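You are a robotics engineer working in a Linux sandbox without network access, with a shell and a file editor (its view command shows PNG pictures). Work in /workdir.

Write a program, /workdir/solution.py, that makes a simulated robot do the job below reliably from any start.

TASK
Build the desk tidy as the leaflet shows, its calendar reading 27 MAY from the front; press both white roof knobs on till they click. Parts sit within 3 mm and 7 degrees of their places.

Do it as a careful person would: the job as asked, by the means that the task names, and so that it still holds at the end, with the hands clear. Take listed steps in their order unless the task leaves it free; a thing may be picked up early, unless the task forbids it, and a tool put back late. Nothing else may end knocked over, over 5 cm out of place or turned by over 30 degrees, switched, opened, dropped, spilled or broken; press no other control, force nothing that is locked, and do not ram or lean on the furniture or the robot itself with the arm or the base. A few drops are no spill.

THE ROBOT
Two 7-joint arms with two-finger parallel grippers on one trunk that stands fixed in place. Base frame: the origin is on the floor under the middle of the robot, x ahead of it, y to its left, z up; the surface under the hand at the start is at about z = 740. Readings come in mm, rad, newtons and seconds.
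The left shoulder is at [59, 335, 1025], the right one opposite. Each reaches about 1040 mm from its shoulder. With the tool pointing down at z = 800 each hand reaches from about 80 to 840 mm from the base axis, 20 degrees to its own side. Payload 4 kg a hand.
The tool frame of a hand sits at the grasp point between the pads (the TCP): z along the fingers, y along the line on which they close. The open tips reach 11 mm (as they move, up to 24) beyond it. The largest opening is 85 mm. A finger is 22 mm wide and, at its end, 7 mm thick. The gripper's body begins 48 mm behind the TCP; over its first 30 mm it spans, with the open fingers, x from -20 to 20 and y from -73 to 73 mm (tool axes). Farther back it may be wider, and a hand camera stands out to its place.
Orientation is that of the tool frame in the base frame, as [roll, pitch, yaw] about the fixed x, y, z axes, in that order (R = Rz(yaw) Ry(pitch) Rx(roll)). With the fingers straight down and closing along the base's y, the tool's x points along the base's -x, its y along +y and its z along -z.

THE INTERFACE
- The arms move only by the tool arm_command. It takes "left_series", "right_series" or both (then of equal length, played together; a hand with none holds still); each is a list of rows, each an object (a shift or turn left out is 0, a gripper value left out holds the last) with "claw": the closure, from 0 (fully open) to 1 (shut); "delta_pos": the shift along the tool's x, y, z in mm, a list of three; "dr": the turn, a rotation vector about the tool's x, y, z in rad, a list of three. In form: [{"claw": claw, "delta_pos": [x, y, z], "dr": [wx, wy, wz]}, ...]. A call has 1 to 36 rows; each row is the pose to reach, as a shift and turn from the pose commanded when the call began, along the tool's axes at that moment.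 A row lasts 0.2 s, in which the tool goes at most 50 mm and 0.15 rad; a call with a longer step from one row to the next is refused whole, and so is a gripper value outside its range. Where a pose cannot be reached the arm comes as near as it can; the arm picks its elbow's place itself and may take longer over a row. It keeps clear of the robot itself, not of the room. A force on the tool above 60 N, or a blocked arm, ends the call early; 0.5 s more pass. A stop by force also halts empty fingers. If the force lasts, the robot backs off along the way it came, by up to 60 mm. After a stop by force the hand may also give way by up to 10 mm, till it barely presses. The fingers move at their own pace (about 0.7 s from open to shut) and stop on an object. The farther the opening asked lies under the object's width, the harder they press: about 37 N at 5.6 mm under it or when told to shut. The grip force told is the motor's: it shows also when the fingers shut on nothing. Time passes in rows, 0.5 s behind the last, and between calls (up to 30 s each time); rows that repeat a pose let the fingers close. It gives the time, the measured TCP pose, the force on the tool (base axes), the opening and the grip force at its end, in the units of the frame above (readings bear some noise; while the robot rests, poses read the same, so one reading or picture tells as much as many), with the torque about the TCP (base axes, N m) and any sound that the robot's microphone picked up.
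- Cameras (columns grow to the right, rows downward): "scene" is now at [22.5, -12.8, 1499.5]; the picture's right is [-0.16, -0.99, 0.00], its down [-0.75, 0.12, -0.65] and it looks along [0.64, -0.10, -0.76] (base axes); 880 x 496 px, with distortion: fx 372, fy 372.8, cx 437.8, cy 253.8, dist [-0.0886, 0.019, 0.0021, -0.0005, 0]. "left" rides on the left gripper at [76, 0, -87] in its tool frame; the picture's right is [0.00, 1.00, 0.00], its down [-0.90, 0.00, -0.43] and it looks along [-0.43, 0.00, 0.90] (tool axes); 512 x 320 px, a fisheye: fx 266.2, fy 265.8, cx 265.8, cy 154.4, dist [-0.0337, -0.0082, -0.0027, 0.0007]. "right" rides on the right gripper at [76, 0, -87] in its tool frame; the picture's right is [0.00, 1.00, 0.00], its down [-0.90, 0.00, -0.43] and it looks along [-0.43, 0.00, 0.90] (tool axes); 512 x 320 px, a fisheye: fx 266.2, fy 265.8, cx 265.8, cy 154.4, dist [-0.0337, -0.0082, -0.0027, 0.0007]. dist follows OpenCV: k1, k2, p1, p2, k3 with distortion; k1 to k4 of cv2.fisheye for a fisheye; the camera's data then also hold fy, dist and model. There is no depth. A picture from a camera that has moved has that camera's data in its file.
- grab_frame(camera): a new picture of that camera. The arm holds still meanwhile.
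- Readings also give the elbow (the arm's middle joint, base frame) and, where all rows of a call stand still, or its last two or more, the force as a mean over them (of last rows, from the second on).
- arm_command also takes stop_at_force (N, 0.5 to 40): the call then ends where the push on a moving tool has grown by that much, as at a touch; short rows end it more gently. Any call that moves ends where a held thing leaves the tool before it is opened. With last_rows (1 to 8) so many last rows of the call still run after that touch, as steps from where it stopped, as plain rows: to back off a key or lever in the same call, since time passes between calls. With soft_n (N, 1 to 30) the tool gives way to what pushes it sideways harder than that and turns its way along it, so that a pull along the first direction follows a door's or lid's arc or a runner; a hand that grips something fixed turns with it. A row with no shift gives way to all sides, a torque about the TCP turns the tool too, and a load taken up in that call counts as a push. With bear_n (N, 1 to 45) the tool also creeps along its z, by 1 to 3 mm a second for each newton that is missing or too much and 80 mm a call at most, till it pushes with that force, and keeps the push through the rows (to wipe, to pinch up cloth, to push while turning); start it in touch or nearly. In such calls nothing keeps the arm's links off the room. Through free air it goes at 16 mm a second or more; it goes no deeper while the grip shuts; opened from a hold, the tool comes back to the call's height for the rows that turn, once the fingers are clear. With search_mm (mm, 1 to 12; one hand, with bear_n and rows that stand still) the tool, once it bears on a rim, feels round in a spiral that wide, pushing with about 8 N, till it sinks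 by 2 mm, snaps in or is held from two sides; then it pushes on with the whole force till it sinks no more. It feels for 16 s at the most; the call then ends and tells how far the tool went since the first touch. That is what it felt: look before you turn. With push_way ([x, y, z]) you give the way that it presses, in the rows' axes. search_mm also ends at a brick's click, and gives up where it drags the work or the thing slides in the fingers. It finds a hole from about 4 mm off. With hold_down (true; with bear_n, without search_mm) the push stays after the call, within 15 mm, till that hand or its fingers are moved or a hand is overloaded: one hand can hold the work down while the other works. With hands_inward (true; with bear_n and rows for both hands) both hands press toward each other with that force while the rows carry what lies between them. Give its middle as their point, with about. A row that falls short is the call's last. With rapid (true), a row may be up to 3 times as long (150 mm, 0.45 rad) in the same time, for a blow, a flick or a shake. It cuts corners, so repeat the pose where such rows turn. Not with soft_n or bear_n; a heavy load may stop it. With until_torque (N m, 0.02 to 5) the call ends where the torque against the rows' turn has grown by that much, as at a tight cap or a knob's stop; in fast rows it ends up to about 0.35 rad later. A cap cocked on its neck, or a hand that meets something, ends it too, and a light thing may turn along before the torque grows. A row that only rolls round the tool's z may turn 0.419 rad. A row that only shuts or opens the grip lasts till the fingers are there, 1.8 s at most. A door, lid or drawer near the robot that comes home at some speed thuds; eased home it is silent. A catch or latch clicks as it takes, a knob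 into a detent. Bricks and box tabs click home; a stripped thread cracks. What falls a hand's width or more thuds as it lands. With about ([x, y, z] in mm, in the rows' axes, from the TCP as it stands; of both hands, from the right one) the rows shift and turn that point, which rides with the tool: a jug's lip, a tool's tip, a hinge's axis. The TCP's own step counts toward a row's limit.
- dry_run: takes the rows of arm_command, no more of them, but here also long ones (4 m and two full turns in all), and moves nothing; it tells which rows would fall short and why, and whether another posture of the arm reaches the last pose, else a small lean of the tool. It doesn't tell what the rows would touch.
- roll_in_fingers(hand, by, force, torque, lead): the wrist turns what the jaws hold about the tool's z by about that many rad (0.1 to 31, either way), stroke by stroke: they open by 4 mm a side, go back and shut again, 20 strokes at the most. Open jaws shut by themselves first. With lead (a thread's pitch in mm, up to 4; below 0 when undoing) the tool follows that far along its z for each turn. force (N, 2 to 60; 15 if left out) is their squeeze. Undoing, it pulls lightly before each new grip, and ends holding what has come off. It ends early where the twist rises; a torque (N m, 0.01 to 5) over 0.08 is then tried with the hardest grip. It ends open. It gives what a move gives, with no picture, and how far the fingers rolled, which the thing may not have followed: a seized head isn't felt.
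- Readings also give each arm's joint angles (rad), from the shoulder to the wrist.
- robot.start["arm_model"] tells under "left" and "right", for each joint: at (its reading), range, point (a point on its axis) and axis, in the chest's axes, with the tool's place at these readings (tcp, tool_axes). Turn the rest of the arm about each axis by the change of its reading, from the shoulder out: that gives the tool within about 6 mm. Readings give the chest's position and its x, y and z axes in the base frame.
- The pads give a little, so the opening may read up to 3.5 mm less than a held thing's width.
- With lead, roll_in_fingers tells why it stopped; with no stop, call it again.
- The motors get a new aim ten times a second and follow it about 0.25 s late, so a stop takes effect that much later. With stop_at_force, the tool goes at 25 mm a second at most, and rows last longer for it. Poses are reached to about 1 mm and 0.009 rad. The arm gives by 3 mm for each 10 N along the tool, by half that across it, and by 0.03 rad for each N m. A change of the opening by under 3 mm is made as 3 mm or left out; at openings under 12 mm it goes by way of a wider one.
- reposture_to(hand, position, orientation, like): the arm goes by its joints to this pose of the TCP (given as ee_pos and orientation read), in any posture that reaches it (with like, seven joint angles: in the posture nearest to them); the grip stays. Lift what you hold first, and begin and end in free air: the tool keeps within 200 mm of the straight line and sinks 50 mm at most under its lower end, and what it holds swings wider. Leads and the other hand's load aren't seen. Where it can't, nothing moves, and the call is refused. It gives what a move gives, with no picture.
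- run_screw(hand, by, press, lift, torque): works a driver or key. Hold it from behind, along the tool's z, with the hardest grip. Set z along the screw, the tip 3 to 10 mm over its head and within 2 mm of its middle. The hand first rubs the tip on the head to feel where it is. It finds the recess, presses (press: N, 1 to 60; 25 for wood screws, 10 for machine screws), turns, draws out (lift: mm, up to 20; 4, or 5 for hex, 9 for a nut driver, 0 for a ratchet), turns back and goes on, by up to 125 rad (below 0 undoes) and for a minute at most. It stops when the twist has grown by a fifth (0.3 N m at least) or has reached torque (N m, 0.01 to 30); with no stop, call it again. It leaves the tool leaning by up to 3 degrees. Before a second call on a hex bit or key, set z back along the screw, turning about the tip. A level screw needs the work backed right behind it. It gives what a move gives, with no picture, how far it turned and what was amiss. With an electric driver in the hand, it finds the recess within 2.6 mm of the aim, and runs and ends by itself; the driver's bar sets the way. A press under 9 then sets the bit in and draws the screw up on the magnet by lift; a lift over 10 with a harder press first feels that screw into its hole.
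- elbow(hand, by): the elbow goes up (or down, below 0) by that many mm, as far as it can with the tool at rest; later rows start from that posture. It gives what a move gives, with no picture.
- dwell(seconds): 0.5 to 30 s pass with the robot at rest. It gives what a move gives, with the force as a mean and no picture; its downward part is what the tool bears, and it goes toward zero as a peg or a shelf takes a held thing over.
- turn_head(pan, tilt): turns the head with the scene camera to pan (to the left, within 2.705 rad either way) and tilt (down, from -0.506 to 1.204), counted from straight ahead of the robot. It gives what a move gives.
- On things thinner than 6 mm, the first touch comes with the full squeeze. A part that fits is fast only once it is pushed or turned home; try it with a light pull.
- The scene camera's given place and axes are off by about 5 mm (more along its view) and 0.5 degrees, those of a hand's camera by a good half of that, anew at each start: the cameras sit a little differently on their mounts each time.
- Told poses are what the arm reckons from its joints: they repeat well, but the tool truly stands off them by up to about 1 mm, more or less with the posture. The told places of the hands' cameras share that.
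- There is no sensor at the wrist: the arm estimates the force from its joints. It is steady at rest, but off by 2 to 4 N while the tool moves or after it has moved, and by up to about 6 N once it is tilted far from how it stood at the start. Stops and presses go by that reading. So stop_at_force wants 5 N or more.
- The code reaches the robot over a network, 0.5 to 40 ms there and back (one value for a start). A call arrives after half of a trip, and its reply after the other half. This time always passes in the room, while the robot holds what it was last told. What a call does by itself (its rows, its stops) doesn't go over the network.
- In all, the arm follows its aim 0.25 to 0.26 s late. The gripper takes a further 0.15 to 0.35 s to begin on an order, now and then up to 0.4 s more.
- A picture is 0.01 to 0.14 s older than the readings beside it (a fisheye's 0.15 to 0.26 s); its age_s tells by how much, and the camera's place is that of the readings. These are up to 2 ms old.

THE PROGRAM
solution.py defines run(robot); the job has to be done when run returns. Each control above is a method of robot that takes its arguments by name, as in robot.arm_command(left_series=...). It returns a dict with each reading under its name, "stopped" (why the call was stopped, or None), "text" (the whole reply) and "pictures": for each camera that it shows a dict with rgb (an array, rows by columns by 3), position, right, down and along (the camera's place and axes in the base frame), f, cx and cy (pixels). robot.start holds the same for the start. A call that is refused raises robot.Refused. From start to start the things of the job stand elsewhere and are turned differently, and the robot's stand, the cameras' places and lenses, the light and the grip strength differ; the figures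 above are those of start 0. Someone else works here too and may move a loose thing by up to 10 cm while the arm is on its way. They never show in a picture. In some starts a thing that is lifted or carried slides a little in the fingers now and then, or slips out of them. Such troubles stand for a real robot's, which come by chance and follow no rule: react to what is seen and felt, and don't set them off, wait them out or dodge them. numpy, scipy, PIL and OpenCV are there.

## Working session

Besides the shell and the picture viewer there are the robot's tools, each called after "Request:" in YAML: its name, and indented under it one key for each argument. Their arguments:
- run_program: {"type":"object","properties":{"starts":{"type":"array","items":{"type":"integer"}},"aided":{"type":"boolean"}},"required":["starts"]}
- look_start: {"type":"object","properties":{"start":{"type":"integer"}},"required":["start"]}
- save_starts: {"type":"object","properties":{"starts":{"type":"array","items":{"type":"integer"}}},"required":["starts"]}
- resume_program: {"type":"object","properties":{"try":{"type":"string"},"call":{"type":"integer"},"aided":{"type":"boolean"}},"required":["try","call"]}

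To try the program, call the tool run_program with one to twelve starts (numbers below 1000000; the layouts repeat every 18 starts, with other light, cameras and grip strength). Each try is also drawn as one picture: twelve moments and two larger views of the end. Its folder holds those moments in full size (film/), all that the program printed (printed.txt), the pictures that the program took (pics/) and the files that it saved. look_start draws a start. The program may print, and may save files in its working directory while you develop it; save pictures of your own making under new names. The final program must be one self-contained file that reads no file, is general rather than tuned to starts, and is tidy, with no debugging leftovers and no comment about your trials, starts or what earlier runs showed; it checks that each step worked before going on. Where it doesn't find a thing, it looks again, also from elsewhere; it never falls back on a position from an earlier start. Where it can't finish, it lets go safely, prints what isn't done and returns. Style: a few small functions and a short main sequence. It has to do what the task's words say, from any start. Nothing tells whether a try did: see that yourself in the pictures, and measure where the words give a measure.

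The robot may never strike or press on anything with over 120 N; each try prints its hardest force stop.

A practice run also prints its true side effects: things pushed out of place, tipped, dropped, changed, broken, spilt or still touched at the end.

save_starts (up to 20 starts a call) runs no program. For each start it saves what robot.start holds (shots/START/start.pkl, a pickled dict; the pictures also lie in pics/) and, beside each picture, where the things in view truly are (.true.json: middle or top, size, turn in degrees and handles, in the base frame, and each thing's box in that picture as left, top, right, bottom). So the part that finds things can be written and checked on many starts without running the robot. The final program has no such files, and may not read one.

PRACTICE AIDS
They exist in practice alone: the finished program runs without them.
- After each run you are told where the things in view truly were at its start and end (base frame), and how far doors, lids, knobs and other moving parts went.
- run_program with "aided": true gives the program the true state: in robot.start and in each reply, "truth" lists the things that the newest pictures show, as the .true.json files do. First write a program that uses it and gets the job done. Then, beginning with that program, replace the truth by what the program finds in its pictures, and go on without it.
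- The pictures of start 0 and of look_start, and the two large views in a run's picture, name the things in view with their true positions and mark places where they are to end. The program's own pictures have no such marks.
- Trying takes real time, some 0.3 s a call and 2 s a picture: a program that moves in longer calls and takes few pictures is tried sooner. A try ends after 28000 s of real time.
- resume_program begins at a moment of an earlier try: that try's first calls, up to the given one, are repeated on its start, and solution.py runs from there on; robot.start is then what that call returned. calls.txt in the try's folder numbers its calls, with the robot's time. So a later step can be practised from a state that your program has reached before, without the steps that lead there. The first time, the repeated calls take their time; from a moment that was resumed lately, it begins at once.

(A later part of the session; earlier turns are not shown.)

View /tmp/a.png

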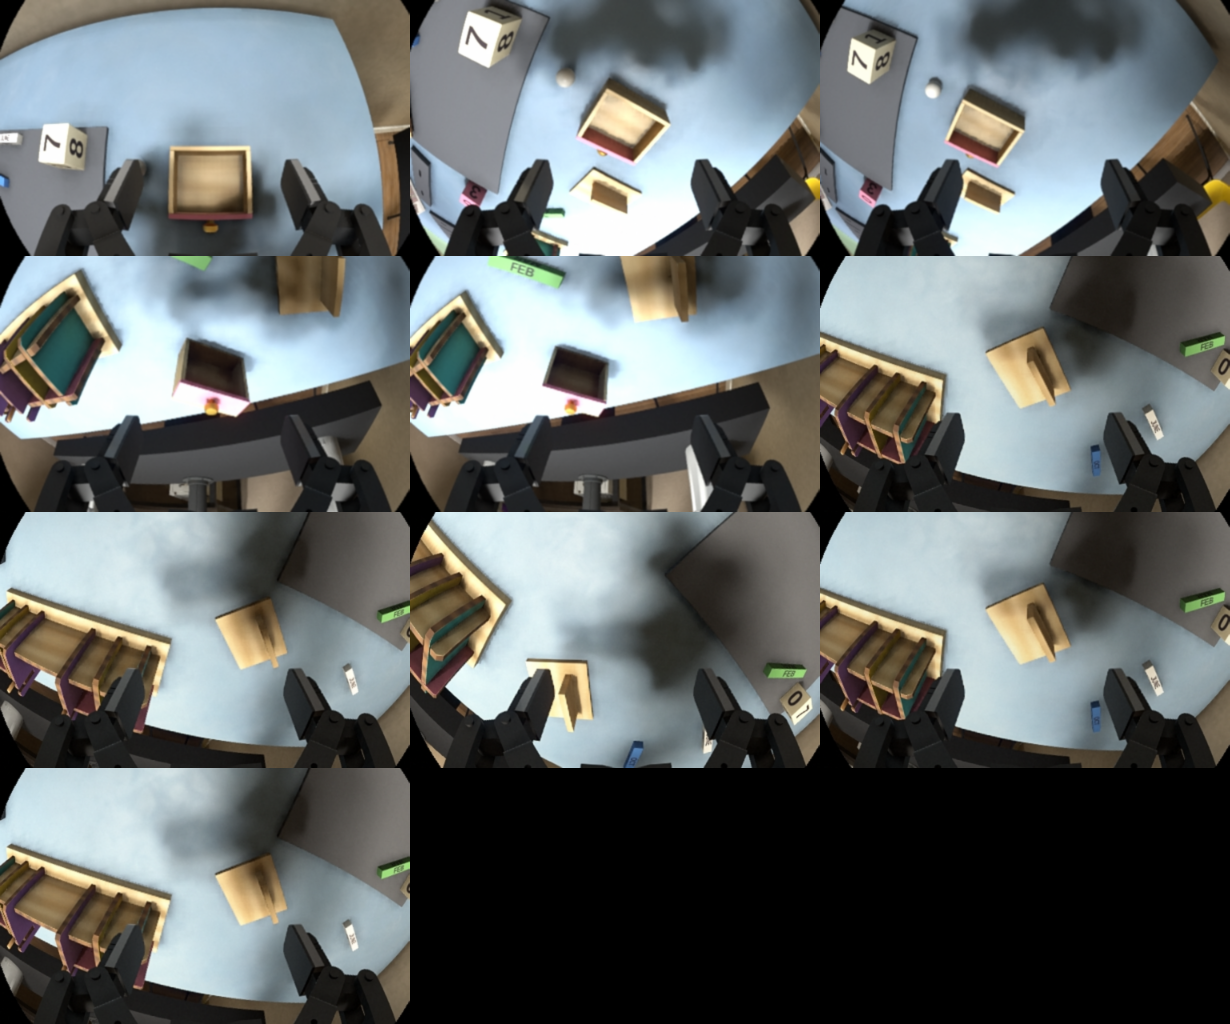

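```bash
cd /workdir/dev; wc -l src/*.py; cat src/00_head.py src/10_shape.py src/15_kit.py
```

```text
   104 src/00_head.py
   223 src/10_shape.py
    59 src/15_kit.py
   146 src/17_parts.py
   378 src/20_vision.py
   148 src/30_arm.py
   165 src/40_desk.py
   314 src/50_find.py
   196 src/60_plan.py
   459 src/70_job.py
  2192 total
"""Builds the slot-together desk tidy and sets its calendar to 27 MAY.

Every part has a model made of boxes. The head camera finds the parts roughly, the hand
cameras fit the models' edges to a fraction of a millimetre, and each part is then picked,
measured in the fingers, lowered into its place and checked there.
Lengths are in mm, angles in rad, and poses are 4 x 4 matrices in the robot's base frame.
"""
import copy
import itertools
from collections import Counter, namedtuple
from functools import cached_property, lru_cache

import cv2
import numpy as np
from scipy import ndimage
from scipy.spatial import ConvexHull, KDTree
from scipy.spatial.transform import Rotation

X, Y, Z = AXES = np.eye(3)
DEG = np.pi / 180
HANDS = ("left", "right")


def NOTE(*words):
    pass


class Trouble(Exception):
    """The job cannot go on."""


class Mishap(Trouble):
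    """A step went wrong in a way that another go may mend."""


# ---------------------------------------------------------------- poses

def unit(v):
    return np.asarray(v, float) / np.linalg.norm(v)


def pose(at=(0, 0, 0), turn=(0, 0, 0)):
    """Pose from a place and a rotation vector or matrix."""
    T = np.eye(4)
    T[:3, :3] = turn if np.ndim(turn) == 2 else Rotation.from_rotvec(turn).as_matrix()
    T[:3, 3] = at
    return T


def spin(axis, angle):
    return pose(turn=np.asarray(axis, float) * angle)


def aimed(at, z, y):
    """Pose with the given z axis and its y axis as near to y as can be."""
    z = unit(z)
    y = unit(y - z * np.dot(y, z))
    return pose(at, np.c_[np.cross(y, z), y, z])


def inv(T):
    return pose(-T[:3, :3].T @ T[:3, 3], T[:3, :3].T)


def put(T, points):
    return np.asarray(points, float) @ T[:3, :3].T + T[:3, 3]


def twist(T):
    """Shift and rotation vector of a pose."""
    return np.r_[T[:3, 3], Rotation.from_matrix(T[:3, :3]).as_rotvec()]


def apart(A, B):
    """Distance and angle between two poses."""
    d = twist(inv(A) @ B)
    return np.linalg.norm(d[:3]), np.linalg.norm(d[3:])


def misfit(A, B):
    """About how far the ends of a part move from one pose to another."""
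    return np.dot(apart(A, B), [1, 70])


def between(A, B, count):
    """So many even steps from pose A, the last one being B."""
    d = twist(inv(A) @ B)
    return [A @ pose(d[:3] * k / count, d[3:] * k / count) for k in range(1, count + 1)]


def raised(T, by):
    return pose(Z * by) @ T


def turned(T, angle, about=(0, 0, 0)):
    """The pose turned about the upright through one of its own points."""
    at = put(T, about)
    return pose(at, Z * angle) @ pose(-at) @ T


def heading(T):
    return np.arctan2(T[1, 0], T[0, 0])


# ---------------------------------------------------------------- shapes

CUBE_WAYS = sorted((pose(turn=R.round()) for R in Rotation.create_group("O").as_matrix()), key=lambda S: -np.trace(S))
SIGHTS = Rotation.from_euler("ZY", np.c_[np.arange(160) * 2.4, np.arccos(np.linspace(-1, 1, 160))]).apply(Z)


def depth_in(boxes, points):
    """How deep each point lies in the deepest of the boxes (below 0: how far outside)."""
    p = points[..., None, :]
    return np.minimum(p - boxes[:, 0::2], boxes[:, 1::2] - p).min(-1).max(-1)


def ticks(lo, hi, step, rim=0.0):
    rim = min(rim, (hi - lo) / 4)
    n = max(2, round((hi - lo - 2 * rim) / step))
    return lo + rim + (np.arange(n) + 0.5) * (hi - lo - 2 * rim) / n


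def box_lines(box, step, rim=None):
    """The twelve edges of a box, each as (points, axis); without a rim the points reach the corners."""
    span = np.reshape(box, (3, 2))
    for k in range(3):
        i, j, (lo, hi) = (k + 1) % 3, (k + 2) % 3, span[k]
        t = np.linspace(lo, hi, int((hi - lo) / step) + 2) if rim is None else ticks(lo, hi, step, rim)
        for u, v in itertools.product(span[i], span[j]):
            yield u * AXES[i] + v * AXES[j] + t[:, None] * AXES[k], k


def ring(centre, axis, radius, count=12):
    """Points on a circle with the directions there, as (n, 6)."""
    a = np.linspace(0, 2 * np.pi, count, endpoint=False)[:, None]
    u, v, _ = aimed(centre, axis, [0.3, 0.5, 0.1])[:3, :3].T
    return np.c_[centre + radius * (u * np.cos(a) + v * np.sin(a)), v * np.cos(a) - u * np.sin(a)]


class Shape:
    """Boxes (x0, x1, y0, y1, z0, z1, colour) less cuts, with points on their edges and faces.

    Blunt boxes stand for round things: they hide and block, and their edges are given as curves.
    Faces narrower than rim show the plywood and not the box's colour.
    """

    def __init__(self, boxes, cuts=(), blunt=(), curves=(), step=3.0, rim=7.0):
        self.colours = [b[6] for b in [*boxes, *blunt]]
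        self.boxes = np.array([b[:6] for b in [*boxes, *blunt]], float)
        self.sharp, self.cuts = self.boxes[:len(boxes)], np.array(cuts, float).reshape(-1, 6)
        self.curves, self.step, self.rim = curves, step, rim
        self.lo, self.hi = self.boxes[:, 0::2].min(0), self.boxes[:, 1::2].max(0)
        self.middle, self.size = (self.lo + self.hi) / 2, self.hi - self.lo
        self.corners = np.array(list(itertools.product(*zip(self.lo, self.hi))))
        self.box_corners = np.array([c for box in self.boxes for c in itertools.product(*box.reshape(3, 2))])

    def holds(self, points):
        inside = depth_in(self.boxes, points) > 0
        return inside & (depth_in(self.cuts, points) < 0) if len(self.cuts) else inside

    @cached_property
    def frame(self):
        """Points all along the boxes' edges, for clearances."""
        steps = np.clip((self.boxes[:, 1::2] - self.boxes[:, 0::2]).min(1) / 3, 4, 40)
        return np.vstack([p for box, step in zip(self.boxes, steps) for p, _ in box_lines(box, step)])

    @cached_property
    def edges(self):
        """Points on the sharp edges with the directions there, as (n, 6)."""
        rims = [np.clip(cut.reshape(3, 2), box[0::2, None], box[1::2, None]) for cut in self.cuts for box in self.sharp]
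        found = [np.zeros((0, 6)), *self.curves]
        for box in [*self.sharp, *(r for r in rims if np.ptp(r, axis=1).all())]:
            for p, k in box_lines(box, self.step, 1.5):
                a, b = 0.1 * AXES[k - 1], 0.1 * AXES[k - 2]
                p = p[self.holds(p[:, None] + [a + b, a - b, b - a, -a - b]).sum(1) % 2 == 1]
                found.append(np.c_[p, np.tile(AXES[k], (len(p), 1))])
        return np.unique(np.vstack(found).round(3), axis=0)

    def outline(self, eye):
        return self.edges

    @cached_property
    def faces(self):
        """Points on the broad faces with their normals, as (n, 6), and their colours."""
        found, colours = [], []
        for (box, colour), k, side in itertools.product(zip(self.boxes, self.colours), range(3), (0, 1)):
            span, normal = box.reshape(3, 2), AXES[k] * (2 * side - 1)
            p = np.array(list(itertools.product(*([span[k, side]] if i == k else ticks(*span[i], 2 * self.step, 1)
                                                  for i in range(3)))))
            broad = colour is not None and np.delete(np.ptp(span, axis=1), k).min() > self.rim
            p = p[self.holds(p - 0.1 * normal) & ~self.holds(p + 0.1 * normal) & broad]
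            found.append(np.c_[p, np.tile(normal, (len(p), 1))])
            colours += [colour] * len(p)
        return np.vstack(found), np.array(colours)

    @cached_property
    def aspects(self):
        """For each of the SIGHTS: points over the faces that show, their colours, their area, and points on edges."""
        def spread(weights):
            return np.searchsorted(np.cumsum(weights), np.arange(1, 65) * 0.618034 % 1 * np.sum(weights))

        (faces, colours), body, found = self.faces, Body(self, np.eye(4)), []
        for eye in 1000 * SIGHTS:
            areas, edges = np.maximum(faces[:, 3:] @ eye, 0) * ~body.hides(faces[:, :3], eye), self.outline(eye)
            found.append((faces[spread(areas), :3], np.searchsorted(np.unique(colours), colours[spread(areas)]),
                          areas.sum(), edges[spread(~body.hides(edges[:, :3], eye))]))
        points, colours, areas, edges = map(np.array, zip(*found))
        return points, colours, areas / areas.mean(), edges

    @cached_property
    def flips(self):
        """The turns that lay the shape's bulk nearly on itself: those that its details tell apart, and the rest."""
        spans, found = self.boxes.reshape(-1, 3, 2), ([], [])
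        volumes = np.ptp(spans, axis=2).prod(1)
        bulk = spans[volumes > 0.35 * volumes.max()]
        size, centre = np.ptp(bulk, axis=(0, 2)), (bulk.min((0, 2)) + bulk.max((0, 2))) / 2
        for S in CUBE_WAYS[1:] if len(self.sharp) else ():
            if np.abs(np.abs(S[:3, :3]) @ size - size).max() < 10:
                S = pose(centre) @ S @ pose(-centre)
                gaps = KDTree(self.edges[:, :3]).query(put(S, self.edges[:, :3]))[0]
                found[int(gaps.max() < 1.5 and len(set(self.colours)) == 1)].append(S)
        return found

    @cached_property
    def rests(self):
        """The poses in which the shape lies firmly on the plane z = 0 with its middle over the origin."""
        hull, found = ConvexHull(self.frame), []
        mass = np.average(self.boxes.reshape(-1, 3, 2).mean(2), 0, np.ptp(self.boxes.reshape(-1, 3, 2), axis=2).prod(1))
        for plane in np.unique(hull.equations.round(6), axis=0):
            T = pose(-Z * plane[3]) @ inv(aimed([0, 0, 0], -plane[:3], Y if abs(plane[1]) < 0.9 else Z))
            T = raised(T, -put(T, self.frame)[:, 2].min())
            points, centre = put(T, self.frame), put(T, mass)
            foot = ConvexHull(points[points[:, 2] < 0.05, :2], qhull_options="QJ").equations
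            if (foot @ [*centre[:2], 1]).max() < -0.2 * centre[2]:
                found.append(pose(-put(T, self.middle) * [1, 1, 0]) @ T)
        return sorted(found, key=lambda T: -T[2, 2])


class Ball(Shape):
    """A ball round the origin, whose outline depends on where it is seen from."""

    def __init__(self, radius, foot, colour):
        r = radius * 0.55
        super().__init__([], blunt=[(-r, r, -r, r, -r, r, colour)], step=1.5)
        self.radius, self.lo[2] = radius, -foot
        self.corners = np.array(list(itertools.product((-radius, radius), (-radius, radius), (-foot, radius))))
        self.size, self.rests = np.ptp(self.corners, axis=0), [pose(Z * foot)]

    def outline(self, eye):
        k = (self.radius / np.linalg.norm(eye)) ** 2
        return ring(k * eye, eye, self.radius * np.sqrt(1 - k), 40)


class Body:
    """A shape at a pose. With a parent, it moves with that body."""

    def __init__(self, shape, local=None, parent=None):
        self.shape, self.local, self.parent = shape, local, parent

    @property
    def T(self):
        return self.parent.T @ self.local if self.parent else self.local

    @T.setter
    def T(self, T):
        self.local = inv(self.parent.T) @ T if self.parent else T

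    @property
    def middle(self):
        return put(self.T, self.shape.middle)

    def hides(self, points, eye):
        """Which points this body hides from the eye."""
        back = inv(self.T)
        p = put(back, points)
        d = put(back, eye) - p
        d[np.abs(d) < 1e-9] = 1e-9
        a = (self.shape.boxes[:, 0::2] + 0.05 - p[:, None]) / d[:, None]
        b = (self.shape.boxes[:, 1::2] - 0.05 - p[:, None]) / d[:, None]
        enter, leave = np.minimum(a, b).max(-1), np.maximum(a, b).min(-1)
        return ((enter < leave) & (leave > 0) & (enter < 1)).any(1)

    def exposure(self, eyes, others):
        """How much of this body's faces shows from each eye, as a share of the most that does."""
        faces = self.shape.faces[0][::1 + len(self.shape.faces[0]) // 200]
        points, normals = put(self.T, faces[:, :3]), faces[:, 3:] @ self.T[:3, :3].T
        near = [self, *(other for other in others if self.clearance([other], 150) < 150)]
        areas = np.array([np.maximum(normals @ unit(eye - self.middle), 0)
                          @ ~np.any([body.hides(points, eye) for body in near], axis=0) for eye in eyes])
        return areas / max(areas.max(), 1e-9)

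    def clearance(self, others, enough=25.0):
        """The least distance to the other bodies, up to enough; below 0 they overlap."""
        least, back = enough, inv(self.T)
        for other in others:
            T = back @ other.T
            corners = put(T, other.shape.corners)
            if np.maximum(corners.min(0) - self.shape.hi, self.shape.lo - corners.max(0)).max() < least:
                for shape, p in (self.shape, put(T, other.shape.frame)), (other.shape, put(inv(T), self.shape.frame)):
                    p = p[((p > shape.lo - least) & (p < shape.hi + least)).all(1)]
                    least = min(least, -depth_in(shape.boxes, p).max(initial=-least))
        return least


def both(box):
    """A box and its mirror image in x."""
    return [box, (-box[1], -box[0], *box[2:])]


def tip_reach(width):
    """How far the finger tips stand beyond the TCP at an opening."""
    return 24.3 - 57.15 * (1 - np.cos(np.arcsin((width / 2 - 5.5) / 57.15)))


@lru_cache
def gripper(width, grown=0):
    """The fingers with their links, the hand, the cameras and the wrist, in the tool frame."""
    w, tip = width / 2, tip_reach(width)
    finger = [(11, w, w + 7, tip - 37, tip), (11, w, w + 14.5, tip - 43, tip - 7),
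              (15, w, w + 27, tip - 52, tip - 44), (20, min(w, 8), min(w + 45, 73), -80, tip - 52)]
    boxes = [(-x - grown, x + grown, *sorted((s * y0, s * (y1 + grown))), z0, z1 + grown, None)
             for x, y0, y1, z0, z1 in finger for s in (-1, 1)]
    hand = [(-20, 20, -40, 40, -80, -48, None), (-46, 46, -50, 50, -355, -80, None),
            (50, 100, -22, 22, -115, -68, None), (0, 90, -50, 50, -205, -140, None)]
    return Shape([], blunt=boxes + hand[:2 if grown else 4])


# ---------------------------------------------------------------- the kit
# A part's frame lies as in the finished tidy: x to the right seen from the front, y to the back, z up.

def gap(u):
    return u - 3.25, u + 3.25


def tall_wall(side):
    """The ledge is on the face that looks to the middle of the tidy."""
    ledge = (*sorted((-3 * side, -8.5 * side)), -38, 21.5, 0, 26, "wood")
    return Shape([(-3, 3, -38, 38, 0, 84, "purple"), (-3, 3, -15, 9, -8, 0, "purple"), ledge],
                 [(-4, 4, *gap(-25), 45, 85), (-4, 4, *gap(25), -1, 35)], [(-2.3, 2.3, -11.3, -6.7, 84, 100, "wood")])


def flower():
    hearts = [put(spin(Y, k * np.pi / 3), 10 * Z) + 24 * Z for k in range(6)]
    petals = np.vstack([ring(heart, Y, 6.7, 18) for heart in hearts])
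    outer = (np.linalg.norm(petals[:, None, :3] - hearts, axis=2).min(1) > 6.6) & (petals[:, 2] > 12.5)
    face = np.vstack([petals[outer & (np.linalg.norm(petals[:, :3] - 24 * Z, axis=1) > 10)], ring(24 * Z, Y, 5.3)])
    return Shape([(-13, 13, -3, 3, 0, 7.5, "orange"), (-9, 9, -3, 3, -6, 0, "orange")], (),
                 [(-6, 6, -3, 3, 7.5, 37, "orange"), (-15.2, 15.2, -3, 3, 16, 32, "orange")],
                 [face + [0, y, 0, 0, 0, 0] for y in (-3, 3)])


def bar(colour):
    return Shape([(-36, 36, -6, 6, -6, 6, colour)])


def cube(colour):
    return Shape([(-18, 18, -18, 18, -18, 18, colour)])


BASE = Shape([(-130, 130, -46, 46, -13, 0, "wood")],
             [*both((*gap(40.5), -16.3, 8.2, -9, 1)), *both((*gap(108.5), -16.3, 8.2, -9, 1)),
              *both((42.3, 72.8, *gap(24), -9, 1))])
BACK_WALL = Shape([(-123.5, 123.5, -3, 3, 0, 70, "wood"), *both((42.5, 72.5, -3, 3, -8, 0, "wood"))],
                  [c for x, z in ((40.5, 35), (74.5, 52), (108.5, 35)) for c in both((*gap(x), -4, 4, z, 71))])
END_WALL = Shape([(-3, 3, -38, 38, 0, 70, "teal"), (-3, 3, -15, 9, -8, 0, "teal")],
                 [(-4, 4, *gap(-25), 45, 71), (-4, 4, *gap(25), -1, 35)])
DIVIDER = Shape([(-3, 3, -38, 38, 0, 70, "yellow")], [(-4, 4, *gap(y), -1, 52) for y in (-25, 25)])
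FRONT_PANEL = Shape([(-43, 43, -3, 3, 45, 70, "pink"), (-36.7, 43, -3, 3, 0, 45, "pink")],
                    [(*gap(28), -4, 4, -1, 45), (*gap(-6), -4, 4, 52, 71)])
DRAWER = Shape([(-31.5, 31.5, -28.5, -24.6, 0, 24, "pink"), (-31.5, 31.5, 25, 28.5, 0, 24, "wood"),
                *both((28, 31.5, -24.6, 25, 0, 24, "wood")), (-28, 28, -24.6, 25, 0, 3.8, "wood")],
               blunt=[(-6, 6, -39.5, -28.5, 6, 18, None)], rim=0)
SHELF = Shape([(-37, 37, -29.5, 29.5, 0, 6, "wood"), (-25, 25, 8.5, 14.4, 6, 34, "wood")])
ROOF = Shape([(-52, 52, -29, 29, 0, 6, "wood")], [(-9.2, 9.2, *gap(0), -1, 7)],
             curves=[ring([x, 0, z], Z, 2.7, 8) for x in (-40.5, 40.5) for z in (0, 6)])
KNOB = Ball(8.35, 7.3, "white")

TABLE_TOP = 740.0
TABLE = Shape([(-400, 400, -605, 605, -25, 0, "table")], step=25)
WALLS = Shape([(400, 900, -1100, 1100, -100, 1200, None), (-900, 900, -1100, -605, -100, 1200, None)])
LEAFLET = Shape([(0, 2, -215, 215, 0, 308, "paper")], step=12)
MAT = Shape([(-131, 131, -135, 135, 0, 6, "dark")], step=8)
STAND = Shape([(-126, 126, -28, 28, -12, 0, "dark")], step=8)
RACK = Shape([(-136, 136, -126, 48, -12, 0, "dark")], step=8)
```

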